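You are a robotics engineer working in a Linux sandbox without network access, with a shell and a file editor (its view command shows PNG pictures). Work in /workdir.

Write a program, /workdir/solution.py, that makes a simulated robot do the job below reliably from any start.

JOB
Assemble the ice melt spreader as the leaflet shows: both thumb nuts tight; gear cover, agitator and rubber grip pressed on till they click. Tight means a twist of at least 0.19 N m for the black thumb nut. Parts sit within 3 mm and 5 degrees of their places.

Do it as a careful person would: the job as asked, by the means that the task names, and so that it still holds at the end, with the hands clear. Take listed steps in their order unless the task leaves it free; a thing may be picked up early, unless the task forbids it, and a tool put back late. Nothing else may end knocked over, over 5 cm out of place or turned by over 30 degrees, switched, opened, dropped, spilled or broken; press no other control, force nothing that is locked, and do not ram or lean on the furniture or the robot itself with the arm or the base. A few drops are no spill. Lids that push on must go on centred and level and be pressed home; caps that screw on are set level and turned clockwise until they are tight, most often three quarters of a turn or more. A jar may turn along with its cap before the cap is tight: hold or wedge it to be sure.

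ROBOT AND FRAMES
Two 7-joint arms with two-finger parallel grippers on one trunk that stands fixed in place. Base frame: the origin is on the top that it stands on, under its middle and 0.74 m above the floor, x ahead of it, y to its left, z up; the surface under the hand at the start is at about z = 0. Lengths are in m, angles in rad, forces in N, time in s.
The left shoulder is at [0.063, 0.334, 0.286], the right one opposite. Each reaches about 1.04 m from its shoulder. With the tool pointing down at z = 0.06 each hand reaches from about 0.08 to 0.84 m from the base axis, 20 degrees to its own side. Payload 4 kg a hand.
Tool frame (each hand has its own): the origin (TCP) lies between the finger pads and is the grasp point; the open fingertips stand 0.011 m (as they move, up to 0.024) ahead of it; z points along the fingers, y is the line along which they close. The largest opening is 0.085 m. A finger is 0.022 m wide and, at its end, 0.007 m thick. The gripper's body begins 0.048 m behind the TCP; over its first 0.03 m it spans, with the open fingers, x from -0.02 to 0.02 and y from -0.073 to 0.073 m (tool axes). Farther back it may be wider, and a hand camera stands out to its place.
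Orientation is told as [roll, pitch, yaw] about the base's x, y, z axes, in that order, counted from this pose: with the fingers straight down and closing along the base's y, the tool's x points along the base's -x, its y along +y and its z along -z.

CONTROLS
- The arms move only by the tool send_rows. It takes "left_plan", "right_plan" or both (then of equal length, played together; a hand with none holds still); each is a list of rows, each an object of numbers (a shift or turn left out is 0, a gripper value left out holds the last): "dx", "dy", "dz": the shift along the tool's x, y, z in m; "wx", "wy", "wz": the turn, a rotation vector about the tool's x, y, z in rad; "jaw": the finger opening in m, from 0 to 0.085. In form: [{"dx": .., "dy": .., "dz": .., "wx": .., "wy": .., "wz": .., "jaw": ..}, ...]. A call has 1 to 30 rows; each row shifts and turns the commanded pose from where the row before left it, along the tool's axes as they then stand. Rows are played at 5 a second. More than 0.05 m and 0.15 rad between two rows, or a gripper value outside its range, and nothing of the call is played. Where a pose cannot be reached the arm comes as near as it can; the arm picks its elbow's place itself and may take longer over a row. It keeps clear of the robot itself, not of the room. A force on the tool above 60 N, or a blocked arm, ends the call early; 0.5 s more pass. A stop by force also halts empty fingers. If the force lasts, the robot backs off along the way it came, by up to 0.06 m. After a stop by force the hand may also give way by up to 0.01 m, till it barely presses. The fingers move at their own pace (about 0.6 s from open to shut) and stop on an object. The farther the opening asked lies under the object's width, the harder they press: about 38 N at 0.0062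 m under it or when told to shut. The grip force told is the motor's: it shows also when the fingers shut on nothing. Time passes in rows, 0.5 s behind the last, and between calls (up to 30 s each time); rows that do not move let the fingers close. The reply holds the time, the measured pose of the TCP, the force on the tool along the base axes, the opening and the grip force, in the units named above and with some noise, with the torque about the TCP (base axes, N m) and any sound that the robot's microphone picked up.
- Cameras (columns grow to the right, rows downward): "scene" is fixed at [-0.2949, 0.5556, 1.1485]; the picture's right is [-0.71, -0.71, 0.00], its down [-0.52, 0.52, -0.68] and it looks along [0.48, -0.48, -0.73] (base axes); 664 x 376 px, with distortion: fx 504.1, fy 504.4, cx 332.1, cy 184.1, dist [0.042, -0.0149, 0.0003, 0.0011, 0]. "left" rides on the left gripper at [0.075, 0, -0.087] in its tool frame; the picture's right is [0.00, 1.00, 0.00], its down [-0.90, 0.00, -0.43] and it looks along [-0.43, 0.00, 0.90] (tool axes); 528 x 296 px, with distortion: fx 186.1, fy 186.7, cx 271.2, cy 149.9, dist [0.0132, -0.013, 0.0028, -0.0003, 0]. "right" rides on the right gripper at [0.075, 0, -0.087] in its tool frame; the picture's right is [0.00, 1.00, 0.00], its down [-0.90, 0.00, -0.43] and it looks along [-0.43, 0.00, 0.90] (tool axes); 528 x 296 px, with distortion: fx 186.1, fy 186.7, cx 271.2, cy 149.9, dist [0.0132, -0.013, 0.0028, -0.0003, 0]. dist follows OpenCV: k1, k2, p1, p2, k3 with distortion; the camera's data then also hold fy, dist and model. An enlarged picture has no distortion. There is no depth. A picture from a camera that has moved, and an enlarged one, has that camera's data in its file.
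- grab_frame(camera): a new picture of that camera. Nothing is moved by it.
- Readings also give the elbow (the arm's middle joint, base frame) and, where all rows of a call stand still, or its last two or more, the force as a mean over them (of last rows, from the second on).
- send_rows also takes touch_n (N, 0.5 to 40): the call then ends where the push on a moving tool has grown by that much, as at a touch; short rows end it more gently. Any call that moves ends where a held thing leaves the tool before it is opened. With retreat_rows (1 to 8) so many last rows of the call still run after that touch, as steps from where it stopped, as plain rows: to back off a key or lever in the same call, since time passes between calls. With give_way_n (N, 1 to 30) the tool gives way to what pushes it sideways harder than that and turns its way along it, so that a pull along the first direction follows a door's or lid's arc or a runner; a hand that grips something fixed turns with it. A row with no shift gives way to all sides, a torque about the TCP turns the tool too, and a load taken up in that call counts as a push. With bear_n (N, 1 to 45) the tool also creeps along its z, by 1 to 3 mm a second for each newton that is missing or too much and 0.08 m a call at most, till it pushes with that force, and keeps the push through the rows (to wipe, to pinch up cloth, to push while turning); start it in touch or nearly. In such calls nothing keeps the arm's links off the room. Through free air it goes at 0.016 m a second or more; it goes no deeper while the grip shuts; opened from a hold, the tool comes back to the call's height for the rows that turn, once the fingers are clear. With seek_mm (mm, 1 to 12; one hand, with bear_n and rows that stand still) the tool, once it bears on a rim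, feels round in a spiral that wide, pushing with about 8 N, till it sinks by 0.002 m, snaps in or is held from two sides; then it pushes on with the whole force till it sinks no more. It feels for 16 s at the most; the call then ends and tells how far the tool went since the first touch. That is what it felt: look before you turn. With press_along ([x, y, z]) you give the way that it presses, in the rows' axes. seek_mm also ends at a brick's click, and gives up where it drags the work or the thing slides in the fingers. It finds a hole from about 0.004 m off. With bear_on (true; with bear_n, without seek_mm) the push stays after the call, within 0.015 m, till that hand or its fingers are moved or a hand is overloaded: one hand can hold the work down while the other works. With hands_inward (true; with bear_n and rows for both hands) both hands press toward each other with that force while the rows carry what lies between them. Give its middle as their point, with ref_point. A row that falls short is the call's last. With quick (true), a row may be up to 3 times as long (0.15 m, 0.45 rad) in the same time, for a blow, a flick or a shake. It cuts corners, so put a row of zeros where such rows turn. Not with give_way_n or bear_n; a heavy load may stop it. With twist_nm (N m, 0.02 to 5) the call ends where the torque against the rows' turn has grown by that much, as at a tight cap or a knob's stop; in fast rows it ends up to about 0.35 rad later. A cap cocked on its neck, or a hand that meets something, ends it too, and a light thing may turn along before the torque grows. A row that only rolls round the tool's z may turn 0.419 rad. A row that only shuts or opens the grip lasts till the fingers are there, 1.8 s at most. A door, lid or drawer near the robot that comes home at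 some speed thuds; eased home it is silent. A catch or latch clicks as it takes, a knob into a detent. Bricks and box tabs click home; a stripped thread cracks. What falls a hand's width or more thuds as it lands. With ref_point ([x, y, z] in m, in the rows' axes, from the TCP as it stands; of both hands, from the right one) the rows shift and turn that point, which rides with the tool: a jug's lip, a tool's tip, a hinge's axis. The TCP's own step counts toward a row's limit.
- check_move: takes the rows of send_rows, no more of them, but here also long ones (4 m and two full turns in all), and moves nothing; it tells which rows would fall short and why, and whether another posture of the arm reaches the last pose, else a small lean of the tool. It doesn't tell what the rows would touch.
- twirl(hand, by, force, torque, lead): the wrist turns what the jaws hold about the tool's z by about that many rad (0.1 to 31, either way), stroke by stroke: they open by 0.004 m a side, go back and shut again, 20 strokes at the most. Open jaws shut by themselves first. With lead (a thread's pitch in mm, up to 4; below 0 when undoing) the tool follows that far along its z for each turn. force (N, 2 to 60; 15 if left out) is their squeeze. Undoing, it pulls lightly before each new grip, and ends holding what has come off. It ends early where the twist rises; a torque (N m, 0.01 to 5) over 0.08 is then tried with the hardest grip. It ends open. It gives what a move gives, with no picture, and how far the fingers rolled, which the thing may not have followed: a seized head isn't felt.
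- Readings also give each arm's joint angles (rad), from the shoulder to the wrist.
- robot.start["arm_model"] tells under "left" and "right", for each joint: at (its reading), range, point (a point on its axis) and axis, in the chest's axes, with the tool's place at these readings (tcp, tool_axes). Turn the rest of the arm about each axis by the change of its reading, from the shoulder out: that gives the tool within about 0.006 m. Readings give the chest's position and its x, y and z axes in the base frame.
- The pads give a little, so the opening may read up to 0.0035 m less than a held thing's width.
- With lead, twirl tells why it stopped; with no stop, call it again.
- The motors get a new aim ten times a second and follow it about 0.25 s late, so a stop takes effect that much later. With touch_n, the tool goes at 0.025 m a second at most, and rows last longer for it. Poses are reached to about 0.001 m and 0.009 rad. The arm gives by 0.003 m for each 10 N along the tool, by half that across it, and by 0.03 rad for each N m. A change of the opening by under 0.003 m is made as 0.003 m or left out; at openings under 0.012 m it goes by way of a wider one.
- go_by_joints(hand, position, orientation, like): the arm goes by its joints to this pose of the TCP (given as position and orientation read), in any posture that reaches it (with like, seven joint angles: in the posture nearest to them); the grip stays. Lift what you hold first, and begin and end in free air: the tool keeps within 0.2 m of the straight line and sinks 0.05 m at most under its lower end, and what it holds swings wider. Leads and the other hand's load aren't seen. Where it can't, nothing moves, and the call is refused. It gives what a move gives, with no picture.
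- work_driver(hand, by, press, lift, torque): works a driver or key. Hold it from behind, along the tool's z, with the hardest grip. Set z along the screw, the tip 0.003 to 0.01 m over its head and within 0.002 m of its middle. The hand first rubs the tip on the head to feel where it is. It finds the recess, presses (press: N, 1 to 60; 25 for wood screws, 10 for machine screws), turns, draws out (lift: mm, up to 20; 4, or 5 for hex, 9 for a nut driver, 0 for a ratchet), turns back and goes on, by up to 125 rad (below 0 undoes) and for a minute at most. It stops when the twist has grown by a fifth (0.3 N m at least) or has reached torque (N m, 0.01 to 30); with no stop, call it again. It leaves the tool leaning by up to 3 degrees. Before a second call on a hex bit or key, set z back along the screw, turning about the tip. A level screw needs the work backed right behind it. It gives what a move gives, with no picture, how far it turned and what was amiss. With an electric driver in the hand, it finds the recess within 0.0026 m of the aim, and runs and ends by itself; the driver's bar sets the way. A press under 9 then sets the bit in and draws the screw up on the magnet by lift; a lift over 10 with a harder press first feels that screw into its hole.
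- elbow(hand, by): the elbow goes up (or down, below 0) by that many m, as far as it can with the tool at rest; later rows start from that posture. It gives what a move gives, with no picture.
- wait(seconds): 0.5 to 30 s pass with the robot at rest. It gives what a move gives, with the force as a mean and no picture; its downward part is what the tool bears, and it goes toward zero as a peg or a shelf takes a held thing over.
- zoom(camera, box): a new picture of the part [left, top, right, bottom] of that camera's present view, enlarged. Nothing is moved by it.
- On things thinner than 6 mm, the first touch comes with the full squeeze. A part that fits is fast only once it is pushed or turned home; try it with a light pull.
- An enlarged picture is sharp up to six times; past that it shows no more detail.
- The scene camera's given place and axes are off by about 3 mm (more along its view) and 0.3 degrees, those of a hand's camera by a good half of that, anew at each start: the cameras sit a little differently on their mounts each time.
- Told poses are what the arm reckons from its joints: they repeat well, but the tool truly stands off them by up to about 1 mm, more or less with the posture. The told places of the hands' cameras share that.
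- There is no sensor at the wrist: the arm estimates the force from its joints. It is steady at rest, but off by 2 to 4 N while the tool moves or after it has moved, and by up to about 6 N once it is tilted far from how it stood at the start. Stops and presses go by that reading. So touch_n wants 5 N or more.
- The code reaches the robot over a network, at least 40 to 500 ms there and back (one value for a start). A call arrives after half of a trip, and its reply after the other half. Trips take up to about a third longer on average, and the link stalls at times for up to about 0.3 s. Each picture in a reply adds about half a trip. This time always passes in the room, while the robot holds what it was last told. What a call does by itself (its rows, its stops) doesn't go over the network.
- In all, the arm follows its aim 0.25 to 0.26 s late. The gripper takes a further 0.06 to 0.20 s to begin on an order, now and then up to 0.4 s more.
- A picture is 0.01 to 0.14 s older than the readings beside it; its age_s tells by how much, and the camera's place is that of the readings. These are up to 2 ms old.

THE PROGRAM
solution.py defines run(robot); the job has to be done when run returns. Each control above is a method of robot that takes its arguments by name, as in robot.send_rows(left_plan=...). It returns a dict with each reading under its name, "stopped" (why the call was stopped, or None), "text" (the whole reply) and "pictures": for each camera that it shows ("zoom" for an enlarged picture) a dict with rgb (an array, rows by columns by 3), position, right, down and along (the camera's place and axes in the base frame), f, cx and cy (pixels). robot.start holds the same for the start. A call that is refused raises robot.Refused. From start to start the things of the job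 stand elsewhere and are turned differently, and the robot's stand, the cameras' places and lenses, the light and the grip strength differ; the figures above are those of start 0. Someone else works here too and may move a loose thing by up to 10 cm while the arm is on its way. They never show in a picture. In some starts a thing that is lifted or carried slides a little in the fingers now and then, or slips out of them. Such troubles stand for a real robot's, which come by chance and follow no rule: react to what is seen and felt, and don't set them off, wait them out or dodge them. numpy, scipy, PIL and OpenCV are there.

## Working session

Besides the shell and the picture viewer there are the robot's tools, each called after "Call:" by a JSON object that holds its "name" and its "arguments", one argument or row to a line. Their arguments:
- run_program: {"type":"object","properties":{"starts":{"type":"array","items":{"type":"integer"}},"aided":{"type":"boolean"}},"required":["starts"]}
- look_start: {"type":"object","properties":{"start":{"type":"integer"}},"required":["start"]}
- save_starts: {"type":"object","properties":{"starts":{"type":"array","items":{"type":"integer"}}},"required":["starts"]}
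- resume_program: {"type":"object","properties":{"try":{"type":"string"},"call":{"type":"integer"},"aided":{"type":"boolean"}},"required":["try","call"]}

Start 0 reads:
t: 0.0
left_position: [0.4589, -0.0206, 0.3627]
left_orientation: [0.002, 0.0, 0.0]
left_ft_force: [0.0, 0.0, 0.0]
left_torque: [0.0, 0.0, 0.0]
left_width: 0.0852
left_finger_force: 0.1
left_joint angles: [0.623, 0.557, -0.208, 0.934, 0.112, 1.662, 2.353]
left_elbow: [0.2431, 0.205, 0.644]
right_position: [0.4175, -0.6267, 0.313]
right_orientation: [-0.002, -0.002, 0.0]
right_ft_force: [0.0, 0.0, 0.0]
right_torque: [0.0, 0.0, 0.0]
right_width: 0.0852
right_finger_force: 0.1
right_joint angles: [-0.426, 0.384, 0.41, 1.382, -0.152, 1.403, -2.309]
right_elbow: [0.2028, -0.401, 0.6748]
chest position: [-0.0002, -0.0002, 0.2858]
chest axes: [[1.0, 0.0, 0.0], [0.0, 1.0, 0.0], [0.0, 0.0, 1.0]]
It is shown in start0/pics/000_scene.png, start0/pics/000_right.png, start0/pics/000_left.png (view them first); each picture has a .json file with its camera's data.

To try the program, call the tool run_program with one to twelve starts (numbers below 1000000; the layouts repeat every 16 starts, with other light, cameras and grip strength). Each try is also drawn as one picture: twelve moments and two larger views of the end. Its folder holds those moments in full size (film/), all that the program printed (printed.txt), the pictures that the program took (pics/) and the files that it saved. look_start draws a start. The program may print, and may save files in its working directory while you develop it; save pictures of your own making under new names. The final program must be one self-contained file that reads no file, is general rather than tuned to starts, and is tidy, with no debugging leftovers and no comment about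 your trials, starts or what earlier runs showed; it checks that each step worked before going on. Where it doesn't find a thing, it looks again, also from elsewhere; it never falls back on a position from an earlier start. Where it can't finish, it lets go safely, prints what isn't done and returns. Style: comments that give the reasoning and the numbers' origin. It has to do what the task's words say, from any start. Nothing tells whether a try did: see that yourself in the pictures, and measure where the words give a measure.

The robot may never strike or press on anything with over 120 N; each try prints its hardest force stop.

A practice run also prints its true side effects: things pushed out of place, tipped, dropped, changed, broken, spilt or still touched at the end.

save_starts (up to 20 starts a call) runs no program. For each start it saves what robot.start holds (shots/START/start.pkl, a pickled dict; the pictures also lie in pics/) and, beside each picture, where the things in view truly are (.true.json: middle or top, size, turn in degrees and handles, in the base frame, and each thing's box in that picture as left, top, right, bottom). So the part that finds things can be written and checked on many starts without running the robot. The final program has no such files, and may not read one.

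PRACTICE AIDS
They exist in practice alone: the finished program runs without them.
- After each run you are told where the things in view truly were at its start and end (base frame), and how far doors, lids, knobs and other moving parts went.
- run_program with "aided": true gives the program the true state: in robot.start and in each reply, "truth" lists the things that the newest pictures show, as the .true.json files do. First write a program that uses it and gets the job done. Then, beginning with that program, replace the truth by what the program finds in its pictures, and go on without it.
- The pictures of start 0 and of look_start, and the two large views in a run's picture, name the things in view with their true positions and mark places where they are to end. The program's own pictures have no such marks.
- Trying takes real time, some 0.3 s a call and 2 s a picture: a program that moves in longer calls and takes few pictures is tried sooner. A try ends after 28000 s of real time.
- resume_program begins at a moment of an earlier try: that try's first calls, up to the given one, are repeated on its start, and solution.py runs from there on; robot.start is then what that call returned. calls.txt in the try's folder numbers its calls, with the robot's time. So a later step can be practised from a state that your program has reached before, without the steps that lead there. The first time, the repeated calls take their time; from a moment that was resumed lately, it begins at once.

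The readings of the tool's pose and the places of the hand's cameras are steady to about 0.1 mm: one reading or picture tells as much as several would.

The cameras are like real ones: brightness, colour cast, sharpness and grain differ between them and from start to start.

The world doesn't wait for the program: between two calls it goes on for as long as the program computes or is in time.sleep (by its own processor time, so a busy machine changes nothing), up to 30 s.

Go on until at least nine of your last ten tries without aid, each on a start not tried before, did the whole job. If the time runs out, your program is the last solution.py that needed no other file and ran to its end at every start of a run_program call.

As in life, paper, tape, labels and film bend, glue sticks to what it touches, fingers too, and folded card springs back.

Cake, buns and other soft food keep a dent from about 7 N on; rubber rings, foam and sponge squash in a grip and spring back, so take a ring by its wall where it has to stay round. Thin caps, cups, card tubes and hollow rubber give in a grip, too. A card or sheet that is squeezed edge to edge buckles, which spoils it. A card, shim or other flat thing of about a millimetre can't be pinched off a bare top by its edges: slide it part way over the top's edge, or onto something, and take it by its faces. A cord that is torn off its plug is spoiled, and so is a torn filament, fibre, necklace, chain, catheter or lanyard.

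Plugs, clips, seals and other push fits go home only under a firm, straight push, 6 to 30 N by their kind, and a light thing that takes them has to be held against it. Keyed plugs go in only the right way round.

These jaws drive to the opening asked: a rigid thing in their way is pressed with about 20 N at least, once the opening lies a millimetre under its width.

```bash
cd /workdir; ls -laR . | head -50; cat start0/pics/*.json; nproc; free -g; python3 -c "import cv2,scipy,numpy,sys;print(cv2.__version__,scipy.__version__,numpy.__version__,sys.version)"; pip list 2>/dev/null
```

```text
.:
total 16
drwxr-xr-x  4 agent agent 4096 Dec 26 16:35 .
drwxr-xr-x 22 root  root  4096 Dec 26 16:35 ..
drwxr-xr-x  2 agent agent 4096 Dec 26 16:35 pics
drwxr-xr-x  3 agent agent 4096 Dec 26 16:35 start0

./pics:
total 8
drwxr-xr-x 2 agent agent 4096 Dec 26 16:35 .
drwxr-xr-x 4 agent agent 4096 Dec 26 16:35 ..

./start0:
total 12
drwxr-xr-x 3 agent agent 4096 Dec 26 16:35 .
drwxr-xr-x 4 agent agent 4096 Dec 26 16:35 ..
drwxr-xr-x 2 agent agent 4096 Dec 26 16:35 pics

./start0/pics:
total 932
drwxr-xr-x 2 agent agent   4096 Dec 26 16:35 .
drwxr-xr-x 3 agent agent   4096 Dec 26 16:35 ..
-rw-r--r-- 1 agent agent    275 Jan  1  1970 000_left.json
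-rw-r--r-- 1 agent agent 257151 Jan  1  1970 000_left.png
-rw-r--r-- 1 agent agent    275 Jan  1  1970 000_right.json
-rw-r--r-- 1 agent agent 270038 Jan  1  1970 000_right.png
-rw-r--r-- 1 agent agent    275 Jan  1  1970 000_scene.json
-rw-r--r-- 1 agent agent 402326 Jan  1  1970 000_scene.png
{"position": [0.3842, -0.0202, 0.4498], "right": [-0.0001, 1.0, 0.0031], "down": [0.9022, -0.0012, 0.4314], "along": [0.4314, 0.0029, -0.9022], "f": 186.1, "cx": 271.2, "cy": 149.9, "fy": 186.7, "dist": [0.0132, -0.013, 0.0028, -0.0003, 0], "model": "radial", "age_s": 0.028}{"position": [0.3423, -0.6268, 0.3997], "right": [-0.0001, 1.0, -0.001], "down": [0.9018, 0.0005, 0.4322], "along": [0.4322, -0.0008, -0.9018], "f": 186.1, "cx": 271.2, "cy": 149.9, "fy": 186.7, "dist": [0.0132, -0.013, 0.0028, -0.0003, 0], "model": "radial", "age_s": 0.032}{"position": [-0.2949, 0.5556, 1.1485], "right": [-0.708, -0.7062, 0.0], "down": [-0.5164, 0.5177, -0.6821], "along": [0.4817, -0.483, -0.7312], "f": 504.1, "cx": 332.1, "cy": 184.1, "fy": 504.4, "dist": [0.042, -0.0149, 0.0003, 0.0011, 0], "model": "radial", "age_s": 0.099}2
               total        used        free      shared  buff/cache   available
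Mem:               3           0           3           0           0           3
Swap:              0           0           0
4.12.0 1.16.1 2.3.5 3.13.15 (main, Aug  5 2026, 12:25:43) [GCC 15.3.0]
```

View /workdir/start0/pics/000_scene.png

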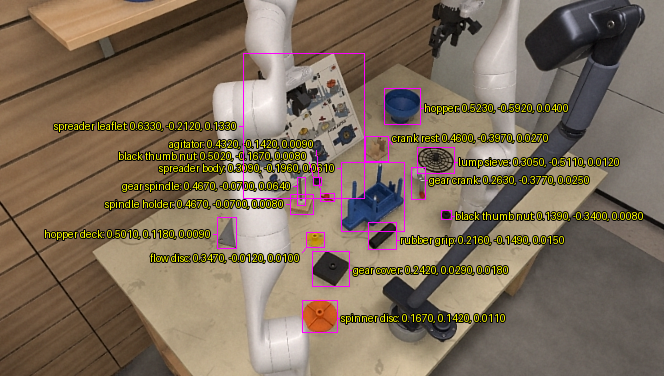

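View /workdir/start0/pics/000_left.png

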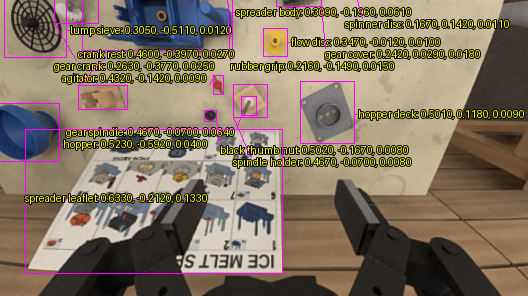

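View /workdir/start0/pics/000_right.png

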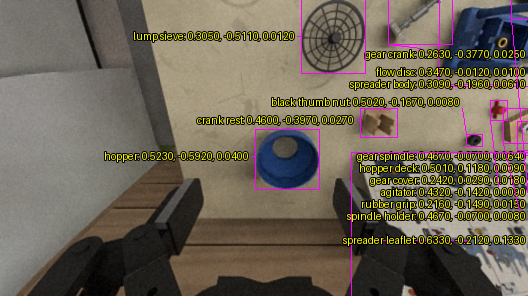

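Call:
{"name": "save_starts", "arguments": {
  "starts": [0,1,2,3,4,5,6,7,8,9,10,11,12,13,14,15]
}}

```text
shots/0: start.pkl, pics/000_scene.true.json, pics/000_right.true.json, pics/000_left.true.json
shots/1: start.pkl, pics/000_scene.true.json, pics/000_right.true.json, pics/000_left.true.json
shots/2: start.pkl, pics/000_scene.true.json, pics/000_right.true.json, pics/000_left.true.json
shots/3: start.pkl, pics/000_scene.true.json, pics/000_right.true.json, pics/000_left.true.json
shots/4: start.pkl, pics/000_scene.true.json, pics/000_right.true.json, pics/000_left.true.json
shots/5: start.pkl, pics/000_scene.true.json, pics/000_right.true.json, pics/000_left.true.json
shots/6: start.pkl, pics/000_scene.true.json, pics/000_right.true.json, pics/000_left.true.json
shots/7: start.pkl, pics/000_scene.true.json, pics/000_right.true.json, pics/000_left.true.json
shots/8: start.pkl, pics/000_scene.true.json, pics/000_right.true.json, pics/000_left.true.json
shots/9: start.pkl, pics/000_scene.true.json, pics/000_right.true.json, pics/000_left.true.json
shots/10: start.pkl, pics/000_scene.true.json, pics/000_right.true.json, pics/000_left.true.json
shots/11: start.pkl, pics/000_scene.true.json, pics/000_right.true.json, pics/000_left.true.json
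shots/12: start.pkl, pics/000_scene.true.json, pics/000_right.true.json, pics/000_left.true.json
shots/13: start.pkl, pics/000_scene.true.json, pics/000_right.true.json, pics/000_left.true.json
shots/14: start.pkl, pics/000_scene.true.json, pics/000_right.true.json, pics/000_left.true.json
shots/15: start.pkl, pics/000_scene.true.json, pics/000_right.true.json, pics/000_left.true.json
```

```bash
cd /workdir; ls shots/0 shots/0/pics; python3 -c "
import json
d=json.load(open('shots/0/pics/000_scene.true.json'))
if isinstance(d,dict):
    for k,v in d.items():
        if isinstance(v,list):
            print(k)
            for x in v: print('  ',x)
        else: print(k,v)
else:
    for x in d: print(x)
"
python3 -c "
import pickle
d=pickle.load(open('/workdir/shots/0/start.pkl','rb'))
for k,v in d.items():
    if k=='pictures': print({c:{kk:(vv if kk!='rgb' else vv.shape) for kk,vv in p.items()} for c,p in v.items()})
    elif k=='text': pass
    else: print(k,v)
"
```

```text
shots/0:
pics
start.pkl

shots/0/pics:
000_left.json
000_left.png
000_left.true.json
000_right.json
000_right.png
000_right.true.json
000_scene.json
000_scene.png
000_scene.true.json
time_s 0.0
things
   {'name': 'spreader body', 'centre': [0.309, -0.196, 0.061], 'size': [0.196, 0.1, 0.122], 'yaw': -92.0, 'tilt': 0, 'foot_top_z': [0.0, 0.122], 'box': [341, 162, 404, 231]}
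   {'name': 'gear spindle', 'centre': [0.467, -0.07, 0.064], 'size': [0.024, 0.024, 0.117], 'yaw': -58.0, 'tilt': 0, 'foot_top_z': [0.005, 0.122], 'box': [297, 177, 305, 205]}
   {'name': 'gear crank', 'centre': [0.263, -0.377, 0.025], 'size': [0.092, 0.041, 0.064], 'yaw': 137.0, 'tilt': 21, 'foot_top_z': [-0.022, 0.071], 'box': [411, 167, 425, 199]}
   {'name': 'spinner disc', 'centre': [0.167, 0.142, 0.011], 'size': [0.088, 0.087, 0.022], 'yaw': 95.0, 'tilt': 0, 'foot_top_z': [0.0, 0.022], 'box': [302, 300, 337, 332]}
   {'name': 'hopper deck', 'centre': [0.501, 0.118, 0.009], 'size': [0.124, 0.1, 0.017], 'yaw': 27.0, 'tilt': 0, 'foot_top_z': [0.0, 0.017], 'box': [217, 217, 236, 248]}
   {'name': 'flow disc', 'centre': [0.347, -0.012, 0.01], 'size': [0.05, 0.05, 0.019], 'yaw': 160.0, 'tilt': 0, 'foot_top_z': [0.0, 0.019], 'box': [306, 232, 324, 247]}
   {'name': 'hopper', 'centre': [0.523, -0.592, 0.04], 'size': [0.124, 0.122, 0.08], 'yaw': 112.0, 'tilt': 0, 'foot_top_z': [0.0, 0.08], 'box': [384, 88, 420, 124]}
   {'name': 'lump sieve', 'centre': [0.305, -0.511, 0.012], 'size': [0.116, 0.116, 0.024], 'yaw': -122.0, 'tilt': 0, 'foot_top_z': [0.0, 0.024], 'box': [417, 147, 454, 173]}
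   {'name': 'gear cover', 'centre': [0.242, 0.029, 0.018], 'size': [0.072, 0.068, 0.036], 'yaw': 12.0, 'tilt': 0, 'foot_top_z': [0.0, 0.036], 'box': [312, 251, 349, 286]}
   {'name': 'black thumb nut', 'centre': [0.502, -0.167, 0.008], 'size': [0.026, 0.026, 0.015], 'yaw': 109.0, 'tilt': 0, 'foot_top_z': [0.0, 0.015], 'box': [313, 177, 321, 185]}
   {'name': 'black thumb nut', 'centre': [0.139, -0.34, 0.008], 'size': [0.026, 0.026, 0.015], 'yaw': -110.0, 'tilt': 0, 'foot_top_z': [0.0, 0.015], 'box': [441, 210, 451, 219]}
   {'name': 'agitator', 'centre': [0.432, -0.142, 0.009], 'size': [0.044, 0.017, 0.018], 'yaw': -160.0, 'tilt': 0, 'foot_top_z': [0.0, 0.018], 'box': [320, 193, 334, 201]}
   {'name': 'rubber grip', 'centre': [0.216, -0.149, 0.015], 'size': [0.03, 0.03, 0.09], 'yaw': -89.0, 'tilt': 90, 'foot_top_z': [0.0, 0.03], 'box': [368, 222, 396, 249]}
   {'name': 'spindle holder', 'centre': [0.467, -0.07, 0.008], 'size': [0.056, 0.056, 0.015], 'yaw': -58.0, 'tilt': 0, 'foot_top_z': [0.0, 0.015], 'box': [290, 194, 313, 214]}
   {'name': 'crank rest', 'centre': [0.46, -0.397, 0.027], 'size': [0.054, 0.052, 0.054], 'yaw': -90.0, 'tilt': 0, 'foot_top_z': [0.0, 0.054], 'box': [365, 136, 388, 161]}
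   {'name': 'spreader leaflet', 'centre': [0.633, -0.212, 0.133], 'size': [0.42, 0.193, 0.265], 'yaw': -90.0, 'tilt': 0, 'foot_top_z': [0.0, 0.265], 'box': [243, 53, 364, 198]}
stopped None
t 0.0
left_position [0.4589, -0.0206, 0.3627]
left_orientation [0.002, 0.0, 0.0]
left_ft_force [0.0, 0.0, 0.0]
left_torque [0.0, 0.0, 0.0]
left_width 0.0852
left_finger_force 0.1
left_joint angles [0.623, 0.557, -0.208, 0.934, 0.112, 1.662, 2.353]
left_elbow [0.2431, 0.205, 0.644]
right_position [0.4175, -0.6267, 0.313]
right_orientation [-0.002, -0.002, 0.0]
right_ft_force [0.0, 0.0, 0.0]
right_torque [0.0, 0.0, 0.0]
right_width 0.0852
right_finger_force 0.1
right_joint angles [-0.426, 0.384, 0.41, 1.382, -0.152, 1.403, -2.309]
right_elbow [0.2028, -0.401, 0.6748]
chest position [-0.0002, -0.0002, 0.2858]
chest axes [[1.0, 0.0, 0.0], [0.0, 1.0, 0.0], [0.0, 0.0, 1.0]]
{'scene': {'position': array([-0.2949,  0.5556,  1.1485]), 'right': array([-0.708 , -0.7062,  0.    ]), 'down': array([-0.5164,  0.5177, -0.6821]), 'along': array([ 0.4817, -0.483 , -0.7312]), 'f': 504.1, 'cx': 332.1, 'cy': 184.1, 'fy': 504.4, 'dist': array([ 0.042 , -0.0149,  0.0003,  0.0011,  0.    ]), 'model': 'radial', 'age_s': 0.099, 'rgb': (376, 664, 3)}, 'right': {'position': array([ 0.3423, -0.6268,  0.3997]), 'right': array([-1.e-04,  1.e+00, -1.e-03]), 'down': array([9.018e-01, 5.000e-04, 4.322e-01]), 'along': array([ 4.322e-01, -8.000e-04, -9.018e-01]), 'f': 186.1, 'cx': 271.2, 'cy': 149.9, 'fy': 186.7, 'dist': array([ 0.0132, -0.013 ,  0.0028, -0.0003,  0.    ]), 'model': 'radial', 'age_s': 0.032, 'rgb': (296, 528, 3)}, 'left': {'position': array([ 0.3842, -0.0202,  0.4498]), 'right': array([-1.0e-04,  1.0e+00,  3.1e-03]), 'down': array([ 0.9022, -0.0012,  0.4314]), 'along': array([ 0.4314,  0.0029, -0.9022]),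 'f': 186.1, 'cx': 271.2, 'cy': 149.9, 'fy': 186.7, 'dist': array([ 0.0132, -0.013 ,  0.0028, -0.0003,  0.    ]), 'model': 'radial', 'age_s': 0.028, 'rgb': (296, 528, 3)}}
arm_model {'left': {'at': [0.62238, 0.55711, -0.20735, 0.93375, 0.1117, 1.66103, 2.35253], 'range': [[-3.05433, 3.05433], [-2.19911, 2.19911], [-3.05433, 3.05433], [0.03491, 2.53073], [-3.05433, 3.05433], [-2.04204, 2.04204], [-3.05433, 3.05433]], 'point': [[0.06, 0.33, -0.1283], [0.0631, 0.3344, 0.0], [0.1572, 0.2747, 0.1786], [0.2431, 0.2054, 0.3578], [0.3847, 0.0536, 0.3771], [0.4589, -0.0214, 0.3865], [0.4589, -0.0212, 0.219]], 'axis': [[0.0, 0.0, -1.0], [0.583, 0.8124, 0.0], [0.4296, -0.3083, 0.8487], [0.7125, 0.6932, -0.1089], [0.7015, -0.7071, 0.0888], [0.7098, 0.7044, 0.0021], [0.0007, 0.0024, -1.0]], 'slides': [False, False, False, False, False, False, False], 'tcp': [0.459, -0.0208, 0.077], 'tool_axes': [[-1.0, 0.0002, -0.0007], [0.0002, 1.0, 0.0024], [0.0007, 0.0024, -1.0]]}, 'right': {'at': [-0.42499, 0.38432, 0.40945, 1.38195, -0.15184, 1.40377, -2.30925], 'range': [[-3.05433, 3.05433], [-2.19911, 2.19911], [-3.05433, 3.05433], [0.03491, 2.53073], [-3.05433, 3.05433], [-2.04204, 2.04204], [-3.05433, 3.05433]], 'point': [[0.06, -0.33, -0.1283], [0.0578, -0.3349, 0.0], [0.127, -0.3732, 0.1951], [0.2035, -0.4014, 0.3891], [0.3464, -0.5491, 0.354], [0.4168, -0.6263, 0.3367], [0.4172, -0.6265, 0.1692]], 'axis': [[0.0, 0.0, 1.0], [0.4124, 0.911, 0.0], [-0.3416, 0.1546, -0.927], [0.7145, 0.6835, -0.1493], [-0.6638, 0.7297, 0.1639], [0.7397, 0.6729, 0.0], [-0.0016, 0.0018, 1.0]], 'slides': [False, False, False, False, False, False, False], 'tcp': [0.4175, -0.6268, 0.0272], 'tool_axes': [[-1.0, 0.0003, -0.0016], [0.0003, 1.0, -0.0018], [0.0016, -0.0018, -1.0]]}}
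```

```bash
cd /workdir; mkdir -p dev; cat > dev/base.py <<'EOF'
import numpy as np, cv2, json, pickle
from scipy.spatial.transform import Rotation as Rot
R0=np.diag([-1.,1.,-1.])
def ori2R(o): return Rot.from_euler('xyz',o).as_matrix()@R0
def R2ori(R): return Rot.from_matrix(R@R0.T).as_euler('xyz')
def Rz(a): return Rot.from_euler('z',a).as_matrix()
def Ry(a): return Rot.from_euler('y',a).as_matrix()
def Rx(a): return Rot.from_euler('x',a).as_matrix()
class Bot:
    def __init__(s,robot):
        s.r=robot; s.last=robot.start
    def pose(s,h):
        return np.array(s.last[h+'_position']),ori2R(s.last[h+'_orientation'])
    def rows(s,p0,R0_,p1,R1,step=0.045,turn=0.14):
        rv=Rot.from_matrix(R0_.T@R1).as_rotvec()
        n=int(max(1,np.ceil(np.linalg.norm(p1-p0)/step),np.ceil(np.linalg.norm(rv)/turn)))
        out=[];R=R0_
        for i in range(n):
            d=R.T@(p1-p0)/n
            out.append(dict(dx=d[0],dy=d[1],dz=d[2],wx=rv[0]/n,wy=rv[1]/n,wz=rv[2]/n))
            R=R@Rot.from_rotvec(rv/n).as_matrix()
        return [{k:float(v) for k,v in r.items()} for r in out]
    def move(s,h,p,R=None,step=0.045,jaw=None,**kw):
        p0,Ra=s.pose(h)
        rows=s.rows(p0,Ra,np.array(p,float),Ra if R is None else R,step)
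        if jaw is not None: rows[0]['jaw']=jaw
        for i in range(0,len(rows),30):
            s.last=s.r.send_rows(**{h+'_plan':rows[i:i+30]},**kw)
        return s.last
def save(name,pic):
    cv2.imwrite(name+'.png',pic['rgb'][:,:,::-1])
    pickle.dump(pic,open(name+'.pkl','wb'))
EOF
cat dev/base.py > solution.py; cat >> solution.py <<'EOF'
def run(robot):
    b=Bot(robot)
    r=b.move('left',[0.42,-0.212,0.25],Ry(-0.5)@R0)
    print(r['text']); print(r.keys())
    r=robot.grab_frame(camera='left'); print(r['text']); print(r.keys())
    save('leaf',r['pictures']['left'])
    r=robot.zoom(camera='left',box=[120,0,420,200]); print(r['text']); save('leafz',r['pictures']['zoom'])
    print({k:(v if k!='rgb' else v.shape) for k,v in r['pictures']['zoom'].items()})
    r=robot.zoom(camera='scene',box=[250,50,380,200]); print(r['text']); save('leafs',r['pictures']['zoom'])
    r=robot.zoom(camera='scene',box=[330,140,460,250]); print(r['text']); save('bodys',r['pictures']['zoom'])
EOF
```

```text
(no output)
```

Call:
{"name": "run_program", "arguments": {
  "starts": [0],
  "aided": true
}}

```text
start 0: the program ran to its end; ended at 3 s after 5 calls; force stops 0; side effects: none; picture: runs/002_start0/film.png
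truly, at the start (base frame, m): spreader body middle [0.309, -0.196, 0.061], turned -92.0 degrees; gear spindle middle [0.467, -0.07, 0.064], turned -58.0 degrees; gear crank middle [0.263, -0.377, 0.025], turned 137.0 degrees; spinner disc middle [0.167, 0.142, 0.011], turned 95.0 degrees; hopper deck middle [0.501, 0.118, 0.009], turned 27.0 degrees; flow disc middle [0.347, -0.012, 0.01], turned 160.0 degrees; hopper middle [0.523, -0.592, 0.04], turned 112.0 degrees; lump sieve middle [0.305, -0.511, 0.012], turned -122.0 degrees; gear cover middle [0.242, 0.029, 0.018], turned 12.0 degrees; black thumb nut middle [0.502, -0.167, 0.008], turned 109.0 degrees; black thumb nut middle [0.139, -0.34, 0.008], turned -110.0 degrees; agitator middle [0.432, -0.142, 0.009], turned -160.0 degrees; rubber grip middle [0.216, -0.149, 0.015], turned -89.0 degrees; spindle holder middle [0.467, -0.07, 0.008], turned -58.0 degrees; crank rest middle [0.46, -0.397, 0.027], turned -90.0 degrees; spreader leaflet middle [0.633, -0.212, 0.133], turned -90.0 degrees
truly, at the end (base frame, m): spreader body middle [0.309, -0.196, 0.061], turned -92.0 degrees; gear spindle middle [0.467, -0.07, 0.064], turned -58.0 degrees; gear crank middle [0.263, -0.377, 0.025], turned 137.0 degrees; spinner disc middle [0.167, 0.142, 0.011], turned 95.0 degrees; hopper deck middle [0.501, 0.118, 0.009], turned 27.0 degrees; flow disc middle [0.347, -0.012, 0.01], turned 160.0 degrees; hopper middle [0.523, -0.592, 0.04], turned 112.0 degrees; lump sieve middle [0.305, -0.511, 0.012], turned -122.0 degrees; gear cover middle [0.242, 0.029, 0.018], turned 12.0 degrees; black thumb nut middle [0.502, -0.167, 0.008], turned 109.0 degrees; black thumb nut middle [0.139, -0.34, 0.008], turned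 -110.0 degrees; agitator middle [0.432, -0.142, 0.009], turned -160.0 degrees; rubber grip middle [0.216, -0.149, 0.015], turned -89.0 degrees; spreader leaflet middle [0.633, -0.212, 0.133], turned -90.0 degrees; spindle holder middle [0.467, -0.07, 0.008], turned -58.0 degrees; crank rest middle [0.46, -0.397, 0.027], turned -90.0 degrees
t: 1.9
left_position: [0.42, -0.2126, 0.2496]
left_orientation: [0.002, -0.496, -0.004]
left_ft_force: [1.0, -1.6, 1.1]
left_torque: [0.32, 0.27, 0.07]
left_width: 0.0852
left_finger_force: 0.0
left_joint angles: [1.162, 0.726, -0.068, 1.098, 0.552, 1.185, 1.758]
left_elbow: [0.176, 0.076, 0.601]
right_position: [0.4174, -0.6267, 0.313]
right_orientation: [-0.002, -0.002, 0.0]
right_ft_force: [-0.1, -0.2, -0.1]
right_torque: [0.02, -0.02, -0.02]
right_width: 0.0852
right_finger_force: 0.1
right_joint angles: [-0.424, 0.384, 0.41, 1.382, -0.152, 1.403, -2.309]
right_elbow: [0.2028, -0.401, 0.6748]
left joints allow a turn about the tool's z of: [1.396, -5.585]
chest position: [-0.0002, -0.0002, 0.2858]
chest axes: [[1.0, -0.0001, 0.0], [0.0001, 1.0, 0.0], [0.0, 0.0, 1.0]]
dict_keys(['stopped', 'text', 't', 'left_position', 'left_orientation', 'left_ft_force', 'left_torque', 'left_width', 'left_finger_force', 'left_joint angles', 'left_elbow', 'right_position', 'right_orientation', 'right_ft_force', 'right_torque', 'right_width', 'right_finger_force', 'right_joint angles', 'right_elbow', "left joints allow a turn about the tool's z of", 'chest position', 'chest axes', 'truth', 'pictures'])
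taken
dict_keys(['stopped', 'text', 'taken', 'truth', 'pictures'])
1.47 times; it has an f, cx and cy of its own
{'position': array([ 0.3127, -0.2114,  0.291 ]), 'right': array([0.0024, 1.    , 0.0016]), 'down': array([ 0.588 , -0.0027,  0.8088]), 'along': array([ 0.8089, -0.001 , -0.588 ]), 'f': 273.7, 'cx': 265.5, 'cy': 222.9, 'age_s': 0.037, 'rgb': (296, 528, 3)}
2.52 times; it has an f, cx and cy of its own
3.43 times; it has an f, cx and cy of its own
```

```bash
cd /workdir; ls -R runs | head -50; cat runs/002_start0/calls.txt
```

```text
runs:
002_start0

runs/002_start0:
bodys.pkl
bodys.png
calls.txt
film
film.png
leaf.pkl
leaf.png
leafs.pkl
leafs.png
leafz.pkl
leafz.png
pics
printed.txt
solution.py

runs/002_start0/film:
00_0s.png
01_0s.png
02_0s.png
03_0s.png
04_0s.png
05_0s.png
06_3s.png
07_3s.png
08_3s.png
09_3s.png
10_3s.png
11_3s.png

runs/002_start0/pics:
000_left.json
000_left.png
000_right.json
000_right.png
000_scene.json
000_scene.png
002_left.json
002_left.png
003_zoom.json
003_zoom.png
004_zoom.json
004_zoom.png
005_zoom.json
005_zoom.png
1 1.9 s send_rows
2 2.1 s grab_frame
3 2.4 s zoom
4 2.7 s zoom
5 2.9 s zoom
```

View /workdir/runs/002_start0/leafz.png

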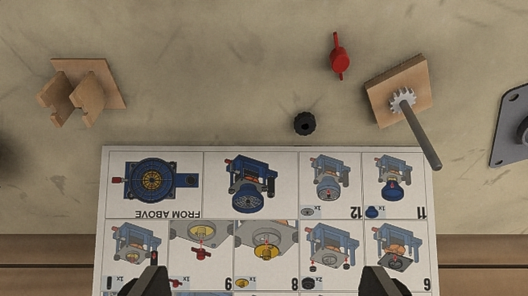

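View /workdir/runs/002_start0/bodys.png

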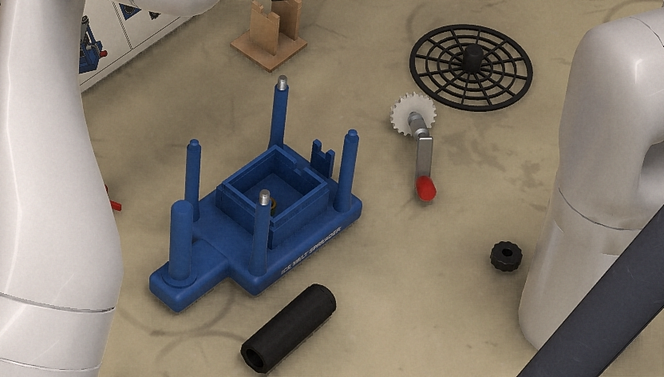

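```bash
cd /workdir; cat dev/base.py > solution.py; cat >> solution.py <<'EOF'
def run(robot):
    b=Bot(robot)
    r=b.move('left',[0.40,-0.212,0.36],Ry(-1.0)@R0)
    r=robot.grab_frame(camera='left')
    save('leaf',r['pictures']['left'])
    r=b.move('left',[0.44,-0.212,0.31],Ry(-1.15)@R0)
    r=robot.grab_frame(camera='left')
    save('leaf2',r['pictures']['left'])
    k=0
    for j in range(4):
      for i in range(3):
        x=130+i*90; y=10+j*50
        r=robot.zoom(camera='left',box=[x,y,x+105,y+59]); save('z%d'%k,r['pictures']['zoom']);k+=1
EOF
```

```text
(no output)
```

Call:
{"name": "run_program", "arguments": {
  "starts": [0]
}}

```text
start 0: the program ran to its end; ended at 7 s after 16 calls; force stops 0; side effects: none; picture: runs/003_start0/film.png
truly, at the start (base frame, m): spreader body middle [0.309, -0.196, 0.061], turned -92.0 degrees; gear spindle middle [0.467, -0.07, 0.064], turned -58.0 degrees; gear crank middle [0.263, -0.377, 0.025], turned 137.0 degrees; spinner disc middle [0.167, 0.142, 0.011], turned 95.0 degrees; hopper deck middle [0.501, 0.118, 0.009], turned 27.0 degrees; flow disc middle [0.347, -0.012, 0.01], turned 160.0 degrees; hopper middle [0.523, -0.592, 0.04], turned 112.0 degrees; lump sieve middle [0.305, -0.511, 0.012], turned -122.0 degrees; gear cover middle [0.242, 0.029, 0.018], turned 12.0 degrees; black thumb nut middle [0.502, -0.167, 0.008], turned 109.0 degrees; black thumb nut middle [0.139, -0.34, 0.008], turned -110.0 degrees; agitator middle [0.432, -0.142, 0.009], turned -160.0 degrees; rubber grip middle [0.216, -0.149, 0.015], turned -89.0 degrees; spindle holder middle [0.467, -0.07, 0.008], turned -58.0 degrees; crank rest middle [0.46, -0.397, 0.027], turned -90.0 degrees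; spreader leaflet middle [0.633, -0.212, 0.133], turned -90.0 degrees
truly, at the end (base frame, m): spreader body middle [0.309, -0.196, 0.061], turned -92.0 degrees; gear spindle middle [0.467, -0.07, 0.064], turned -58.0 degrees; gear crank middle [0.263, -0.377, 0.025], turned 137.0 degrees; spinner disc middle [0.167, 0.142, 0.011], turned 95.0 degrees; hopper deck middle [0.501, 0.118, 0.009], turned 27.0 degrees; flow disc middle [0.347, -0.012, 0.01], turned 160.0 degrees; hopper middle [0.523, -0.592, 0.04], turned 112.0 degrees; lump sieve middle [0.305, -0.511, 0.012], turned -122.0 degrees; gear cover middle [0.242, 0.029, 0.018], turned 12.0 degrees; black thumb nut middle [0.502, -0.167, 0.008], turned 109.0 degrees; black thumb nut middle [0.139, -0.34, 0.008], turned -110.0 degrees; agitator middle [0.432, -0.142, 0.009], turned -160.0 degrees; rubber grip middle [0.216, -0.149, 0.015], turned -89.0 degrees; spreader leaflet middle [0.633, -0.212, 0.133], turned -90.0 degrees; spindle holder middle [0.467, -0.07, 0.008], turned -58.0 degrees; crank rest middle [0.46, -0.397, 0.027], turned -90.0 degrees
```

```bash
cd /workdir/runs/003_start0; python3 -c "
import cv2,numpy as np
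a=cv2.imread('leaf2.png')[::-1,::-1]
cv2.imwrite('/tmp/a.png',cv2.resize(a,None,fx=1.5,fy=1.5))
"
```

```text
(no output)
```

View /tmp/a.png

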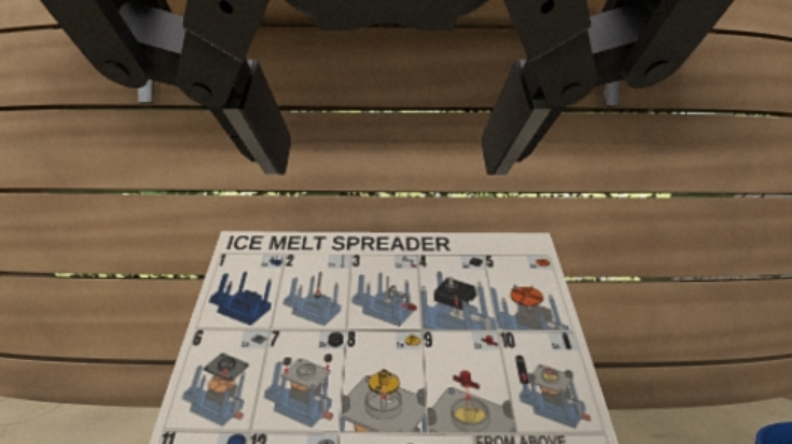

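```bash
cd /workdir; cat >> dev/base.py <<'EOF'
def proj(pic,P):
    P=np.atleast_2d(P)-pic['position']
    z=P@pic['along']; x=P@pic['right']/z; y=P@pic['down']/z
    if 'dist' in pic:
        k1,k2,p1,p2,k3=pic['dist']; r2=x*x+y*y; k=1+k1*r2+k2*r2*r2+k3*r2**3
        x,y=x*k+2*p1*x*y+p2*(r2+2*x*x), y*k+p1*(r2+2*y*y)+2*p2*x*y
    return np.c_[pic['cx']+pic['f']*x,pic['cy']+pic.get('fy',pic['f'])*y]
def zoomat(robot,cam,pic,P,times):
    u,v=proj(pic,P)[0]; H,W=pic['rgb'].shape[:2]
    w,h=W/times/2,H/times/2
    u=np.clip(u,w,W-w); v=np.clip(v,h,H-h)
    return robot.zoom(camera=cam,box=[float(u-w),float(v-h),float(u+w),float(v+h)])['pictures']['zoom']
EOF
cat dev/base.py > solution.py; cat >> solution.py <<'EOF'
def run(robot):
    b=Bot(robot)
    A=np.array([0.545,0,0.005]); B=np.array([0.715,0,0.262]); n=np.array([-0.834,0,0.552])
    for j,s in enumerate([0.74,0.44,0.15]):
        for i,y in enumerate([-0.212+0.16,-0.212+0.08,-0.212,-0.212-0.08,-0.212-0.16]):
            P=A+(B-A)*s; P[1]=y
            R=Ry(-0.6)@R0
            cam=P+n*0.22
            r=b.move('left',cam-R@np.array([0.075,0,-0.087]),R)
            pic=robot.grab_frame(camera='left')['pictures']['left']
            save('z%d%d'%(j,i),zoomat(robot,'left',pic,P,3.6))
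EOF
```

```text
(no output)
```

Call:
{"name": "run_program", "arguments": {
  "starts": [0]
}}

```text
start 0: the program ran to its end; ended at 33 s after 45 calls; force stops 0; side effects: none; picture: runs/004_start0/film.png
truly, at the start (base frame, m): spreader body middle [0.309, -0.196, 0.061], turned -92.0 degrees; gear spindle middle [0.467, -0.07, 0.064], turned -58.0 degrees; gear crank middle [0.263, -0.377, 0.025], turned 137.0 degrees; spinner disc middle [0.167, 0.142, 0.011], turned 95.0 degrees; hopper deck middle [0.501, 0.118, 0.009], turned 27.0 degrees; flow disc middle [0.347, -0.012, 0.01], turned 160.0 degrees; hopper middle [0.523, -0.592, 0.04], turned 112.0 degrees; lump sieve middle [0.305, -0.511, 0.012], turned -122.0 degrees; gear cover middle [0.242, 0.029, 0.018], turned 12.0 degrees; black thumb nut middle [0.502, -0.167, 0.008], turned 109.0 degrees; black thumb nut middle [0.139, -0.34, 0.008], turned -110.0 degrees; agitator middle [0.432, -0.142, 0.009], turned -160.0 degrees; rubber grip middle [0.216, -0.149, 0.015], turned -89.0 degrees; spindle holder middle [0.467, -0.07, 0.008], turned -58.0 degrees; crank rest middle [0.46, -0.397, 0.027], turned -90.0 degrees; spreader leaflet middle [0.633, -0.212, 0.133], turned -90.0 degrees
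truly, at the end (base frame, m): spreader body middle [0.309, -0.196, 0.061], turned -92.0 degrees; gear spindle middle [0.467, -0.07, 0.064], turned -58.0 degrees; gear crank middle [0.263, -0.377, 0.025], turned 137.0 degrees; spinner disc middle [0.167, 0.142, 0.011], turned 95.0 degrees; hopper deck middle [0.501, 0.118, 0.009], turned 27.0 degrees; flow disc middle [0.347, -0.012, 0.01], turned 160.0 degrees; hopper middle [0.523, -0.592, 0.04], turned 112.0 degrees; lump sieve middle [0.305, -0.511, 0.012], turned -122.0 degrees; gear cover middle [0.242, 0.029, 0.018], turned 12.0 degrees; black thumb nut middle [0.502, -0.167, 0.008], turned 109.0 degrees; black thumb nut middle [0.139, -0.34, 0.008], turned -110.0 degrees; agitator middle [0.432, -0.142, 0.009], turned -160.0 degrees; rubber grip middle [0.216, -0.149, 0.015], turned -89.0 degrees; crank rest middle [0.46, -0.397, 0.027], turned -90.0 degrees; spreader leaflet middle [0.633, -0.212, 0.133], turned -90.0 degrees; spindle holder middle [0.467, -0.07, 0.008], turned -58.0 degrees
```

```bash
cd /workdir/runs/004_start0; python3 -c "
import cv2,numpy as np
for j in range(3):
    ims=[cv2.imread('z%d%d.png'%(j,i))[::-1,::-1][:,114:414] for i in range(5)]
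    cv2.imwrite('/tmp/row%d.png'%j,np.hstack(ims))
"
```

```text
(no output)
```

View /tmp/row0.png

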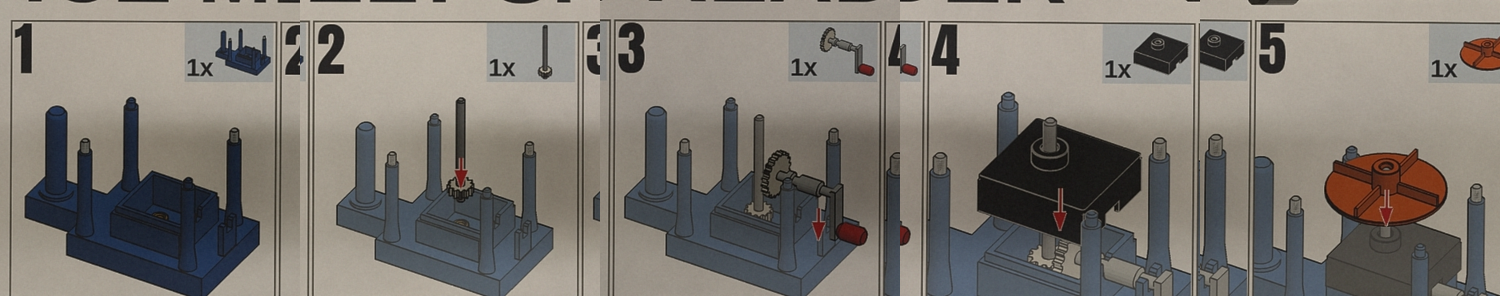

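View /tmp/row1.png

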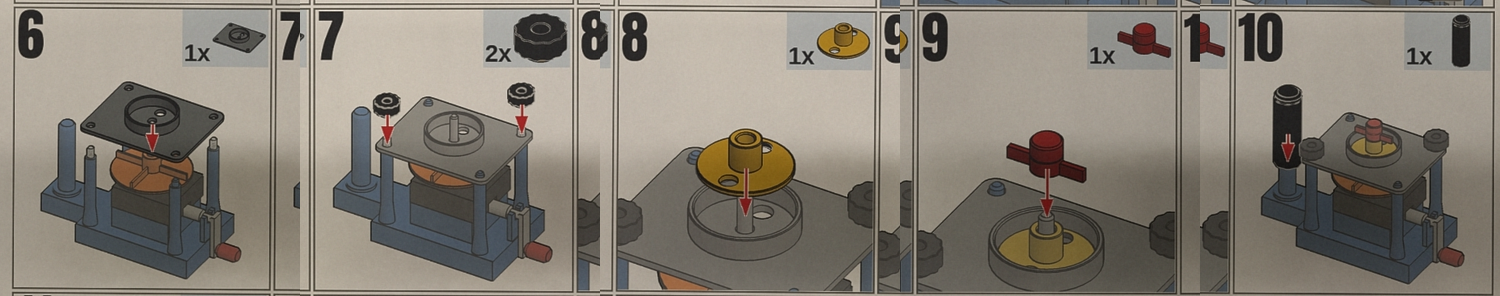

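View /tmp/row2.png

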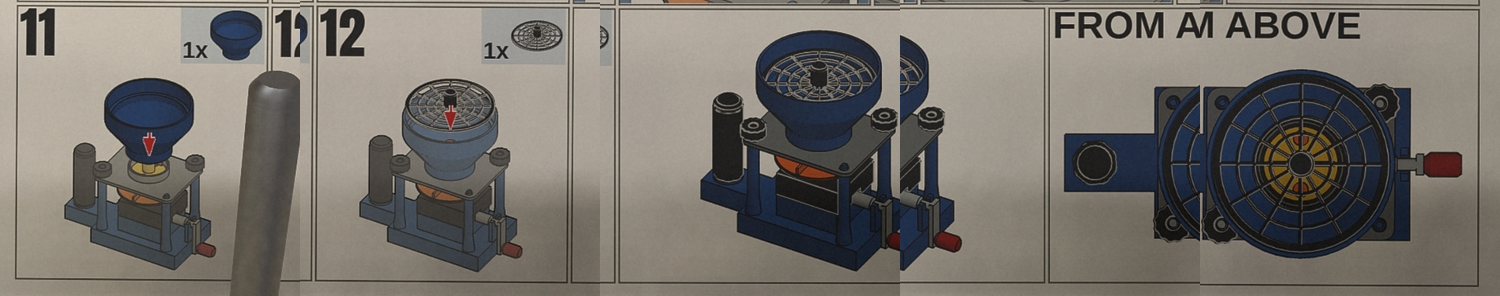

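```bash
cd /workdir; python3 -c "
import json,pickle,numpy as np
names={}
for s in range(16):
    T={}
    for c in ['scene','left','right']:
        d=json.load(open(f'shots/{s}/pics/000_{c}.true.json'))
        for t in d['things']:
            T[(t['name'],tuple(t['centre']))]=t
    st=pickle.load(open(f'shots/{s}/start.pkl','rb'))
    for k,t in T.items(): names.setdefault(k[0],[]).append((s,t))
    print(s,len(T),np.round(st['left_position'],2),np.round(st['right_position'],2),np.round(st['pictures']['scene']['position'],2),st['pictures']['scene']['f'],st['pictures']['left']['f'],st['pictures']['left']['rgb'].shape)
for n,l in names.items():
    print(n,set(tuple(t['size']) for s,t in l),set(t['tilt'] for s,t in l),set(t['centre'][2] for s,t in l))
    print('   ',' '.join('%d:(%d,%d,%d)'%(s,t['centre'][0]*100,t['centre'][1]*100,t['yaw']) for s,t in l))
"
python3 -c "
import cv2,numpy as np
ims=[cv2.resize(cv2.imread(f'/workdir/shots/{s}/pics/000_scene.png'),(498,282),interpolation=cv2.INTER_AREA) for s in range(1,10)]
cv2.imwrite('/tmp/a.png',np.vstack([np.hstack(ims[i:i+3]) for i in (0,3,6)]))"
```

```text
0 16 [ 0.46 -0.02  0.36] [ 0.42 -0.63  0.31] [-0.29  0.56  1.15] 504.1 186.1 (296, 528, 3)
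1 16 [0.46 0.04 0.36] [ 0.49 -0.37  0.29] [-0.38  0.72  1.61] 508.4 186.1 (296, 528, 3)
2 16 [ 0.46 -0.02  0.36] [ 0.47 -0.5   0.35] [ 0.42 -1.33  1.06] 508.4 186.1 (296, 528, 3)
3 16 [0.38 0.26 0.31] [ 0.37 -0.03  0.28] [-0.1   0.49  1.48] 420.3 186.1 (296, 528, 3)
4 15 [ 0.46 -0.    0.36] [ 0.43 -0.46  0.31] [-0.31  0.41  0.9 ] 466.6 186.1 (296, 528, 3)
5 16 [0.46 0.03 0.36] [ 0.46 -0.43  0.27] [-0.33  0.57  1.24] 508.4 186.1 (296, 528, 3)
6 16 [0.47 0.42 0.33] [0.38 0.02 0.28] [-0.04  0.96  0.68] 377.5 186.1 (296, 528, 3)
7 16 [ 0.37 -0.07  0.32] [ 0.44 -0.56  0.33] [-0.36  0.27  0.81] 411.4 186.1 (296, 528, 3)
8 16 [0.46 0.03 0.36] [ 0.55 -0.5   0.26] [-0.56  0.23  1.1 ] 508.4 186.1 (296, 528, 3)
9 16 [0.46 0.06 0.36] [ 0.45 -0.44  0.26] [-0.08  0.38  0.99] 478.4 186.1 (296, 528, 3)
10 16 [ 0.45 -0.08  0.32] [ 0.4  -0.42  0.35] [-0.07 -0.88  0.75] 442.2 186.1 (296, 528, 3)
11 16 [0.4  0.48 0.32] [ 0.38 -0.02  0.26] [-0.1   0.98  0.77] 488.7 186.1 (296, 528, 3)
12 14 [ 0.46 -0.06  0.36] [ 0.46 -0.49  0.31] [-0.41 -0.    1.02] 420.5 186.1 (296, 528, 3)
13 16 [ 0.54 -0.03  0.29] [ 0.42 -0.47  0.27] [-0.12  0.14  0.94] 397.8 186.1 (296, 528, 3)
14 16 [ 0.46 -0.05  0.36] [ 0.42 -0.57  0.29] [-0.34 -0.11  0.96] 413.6 186.1 (296, 528, 3)
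15 16 [0.41 0.36 0.28] [ 0.38 -0.03  0.33] [0.02 0.9  0.8 ] 335.4 186.1 (296, 528, 3)
spreader body {(0.196, 0.1, 0.122)} {0} {0.061}
    0:(30,-19,-92) 1:(43,-11,8) 2:(37,-17,136) 3:(37,22,114) 4:(23,-20,-72) 5:(43,-20,-7) 6:(34,30,-4) 7:(36,-23,46) 8:(40,-12,60) 9:(35,-6,4) 10:(40,-16,-109) 11:(44,12,118) 12:(26,-12,66) 13:(26,-30,3) 14:(30,-15,-34) 15:(16,16,121)
gear spindle {(0.024, 0.024, 0.117)} {0} {0.064}
    0:(46,-7,-58) 1:(37,18,-91) 2:(33,2,-47) 3:(45,38,-85) 4:(33,-2,-62) 5:(41,-2,-97) 6:(47,43,-100) 7:(31,3,-46) 8:(25,7,-11) 9:(46,5,-124) 10:(50,3,-86) 11:(49,38,-72) 12:(16,3,-53) 13:(54,-2,-121) 14:(30,5,-69) 15:(40,35,-91)
gear crank {(0.092, 0.041, 0.064)} {0, 24, 21} {0.025, 0.038}
    0:(26,-37,137) 1:(51,-26,-86) 2:(44,-34,31) 3:(38,-11,107) 4:(30,-45,-95) 5:(28,-36,149) 6:(59,-3,82) 7:(48,-38,32) 8:(65,-15,-42) 9:(32,-37,-153) 10:(19,-24,175) 11:(45,-5,-69) 12:(29,-45,-139) 13:(18,-39,179) 14:(38,-55,-141) 15:(27,-10,106)
spinner disc {(0.088, 0.087, 0.022)} {0} {0.011}
    0:(16,14,95) 1:(33,41,-147) 2:(7,17,-86) 3:(22,53,73) 4:(18,21,-11) 5:(14,15,155) 6:(30,45,40) 7:(7,7,46) 8:(21,-3,120) 9:(23,10,-106) 10:(22,18,71) 11:(20,51,6) 12:(6,17,125) 13:(25,8,139) 14:(16,-4,-131) 15:(20,58,117)
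hopper deck {(0.124, 0.1, 0.017)} {0} {0.009}
    0:(50,11,27) 1:(52,26,-8) 2:(21,23,158) 3:(40,62,61) 4:(56,27,30) 5:(54,21,157) 6:(47,57,-114) 7:(16,23,84) 8:(22,26,-122) 9:(53,25,-144) 10:(40,19,63) 11:(57,58,-111) 12:(23,29,-156) 13:(40,10,175) 14:(9,13,-179) 15:(47,49,-84)
flow disc {(0.05, 0.05, 0.019)} {0} {0.01}
    0:(34,-1,160) 1:(39,3,-37) 2:(7,-9,-39) 3:(29,38,-178) 4:(42,-10,106) 5:(53,7,-96) 6:(17,39,-130) 7:(21,0,-92) 8:(18,-16,-36) 9:(36,18,39) 10:(22,0,118) 11:(26,40,63) 12:(40,-19,-153) 13:(37,-1,-125) 14:(50,-16,179) 15:(36,21,-112)
hopper {(0.124, 0.122, 0.08)} {0} {0.04}
    0:(52,-59,112) 1:(57,-44,-81) 2:(68,-42,83) 3:(62,-19,-109) 4:(55,-56,-131) 5:(53,-49,-143) 6:(55,-17,-86) 7:(70,-31,-144) 8:(53,-30,169) 9:(54,-50,-125) 10:(63,-57,59) 11:(46,-27,-90) 12:(69,-38,-156) 13:(57,-66,-145) 14:(72,-34,-35) 15:(34,-31,-72)
lump sieve {(0.116, 0.116, 0.024)} {0} {0.012}
    0:(30,-51,-122) 1:(30,-50,-154) 2:(49,-62,161) 3:(22,-28,-26) 4:(7,-50,-97) 5:(22,-56,21) 6:(14,2,26) 7:(41,-51,-164) 8:(23,-41,33) 9:(19,-51,-13) 10:(36,-55,31) 11:(24,2,89) 12:(52,-46,-64) 13:(28,-57,-119) 14:(53,-50,-112) 15:(6,-15,-90)
gear cover {(0.072, 0.068, 0.036)} {0} {0.018}
    0:(24,2,12) 1:(16,-1,-54) 2:(21,-2,88) 3:(14,17,155) 4:(16,4,141) 5:(22,-22,-151) 6:(13,54,-100) 7:(12,-5,142) 8:(21,-25,-144) 9:(17,-13,79) 10:(40,0,26) 11:(22,27,73) 12:(9,-9,134) 13:(35,-11,40) 14:(8,-13,59) 15:(17,33,88)
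black thumb nut {(0.026, 0.026, 0.015)} {0} {0.008}
    0:(50,-16,109) 0:(13,-34,-110) 1:(30,0,-158) 1:(14,16,-104) 2:(9,-18,57) 2:(14,-6,25) 3:(15,0,133) 3:(21,31,116) 4:(28,9,122) 4:(19,-6,-76) 5:(30,-6,127) 5:(38,-35,-28) 6:(35,10,-63) 6:(43,16,-57) 7:(42,-30,22) 7:(16,-28,-32) 8:(16,4,26) 8:(34,3,-102) 9:(52,-7,162) 9:(48,-17,38) 10:(37,-34,-139) 10:(18,-16,174) 11:(30,16,-27) 11:(37,-1,126) 12:(40,-3,116) 13:(21,-3,-33) 13:(44,-14,119) 14:(28,-33,-28) 14:(32,-41,-126) 15:(22,0,-38) 15:(20,44,111)
agitator {(0.044, 0.017, 0.018)} {0} {0.009}
    0:(43,-14,-160) 1:(22,-18,98) 2:(36,-40,-137) 3:(51,5,11) 5:(39,-52,-8) 6:(28,16,55) 7:(34,-5,58) 8:(47,-42,-39) 9:(45,-24,-176) 10:(24,-37,122) 11:(33,-18,-79) 12:(28,-28,-91) 13:(49,-20,102) 14:(44,-13,110) 15:(30,10,124)
rubber grip {(0.03, 0.03, 0.09)} {90} {0.015}
    0:(21,-14,-89) 1:(38,-33,41) 2:(21,-36,10) 3:(48,-26,-5) 4:(17,-37,-7) 5:(13,-10,7) 6:(41,0,111) 7:(23,-20,100) 8:(79,-18,-105) 9:(28,-17,2) 10:(47,-22,14) 11:(20,16,164) 12:(46,-34,-118) 13:(42,-48,-84) 14:(38,-39,-53) 15:(31,-1,0)
spindle holder {(0.056, 0.056, 0.015)} {0} {0.008}
    0:(46,-7,-58) 1:(37,18,-91) 2:(33,2,-47) 3:(45,38,-85) 4:(33,-2,-62) 5:(41,-2,-97) 6:(47,43,-100) 7:(31,3,-46) 8:(25,7,-11) 9:(46,5,-124) 10:(50,3,-86) 11:(49,38,-72) 13:(54,-2,-121) 14:(30,5,-69) 15:(40,35,-91)
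crank rest {(0.054, 0.052, 0.054)} {0} {0.027}
    0:(46,-39,-90) 1:(51,-25,-86) 2:(60,-23,-45) 3:(51,-4,-90) 4:(46,-29,-90) 5:(51,-34,-90) 6:(51,5,-90) 7:(53,-16,-45) 8:(64,-14,-42) 9:(51,-29,-90) 10:(51,-34,-90) 11:(45,-4,-69) 12:(53,-16,-45) 13:(51,-44,-90) 14:(60,-23,-45) 15:(41,-4,-90)
spreader leaflet {(0.42, 0.193, 0.265)} {0} {0.133}
    0:(63,-21,-90) 1:(66,-3,-91) 2:(52,6,-47) 3:(67,13,-90) 4:(61,-14,-86) 5:(68,-16,-90) 6:(66,26,-88) 7:(50,8,-50) 8:(53,13,-45) 9:(67,-10,-90) 10:(66,-10,-90) 11:(66,13,-89) 12:(52,6,-44) 13:(67,-31,-86) 14:(55,2,-45) 15:(57,15,-92)
```

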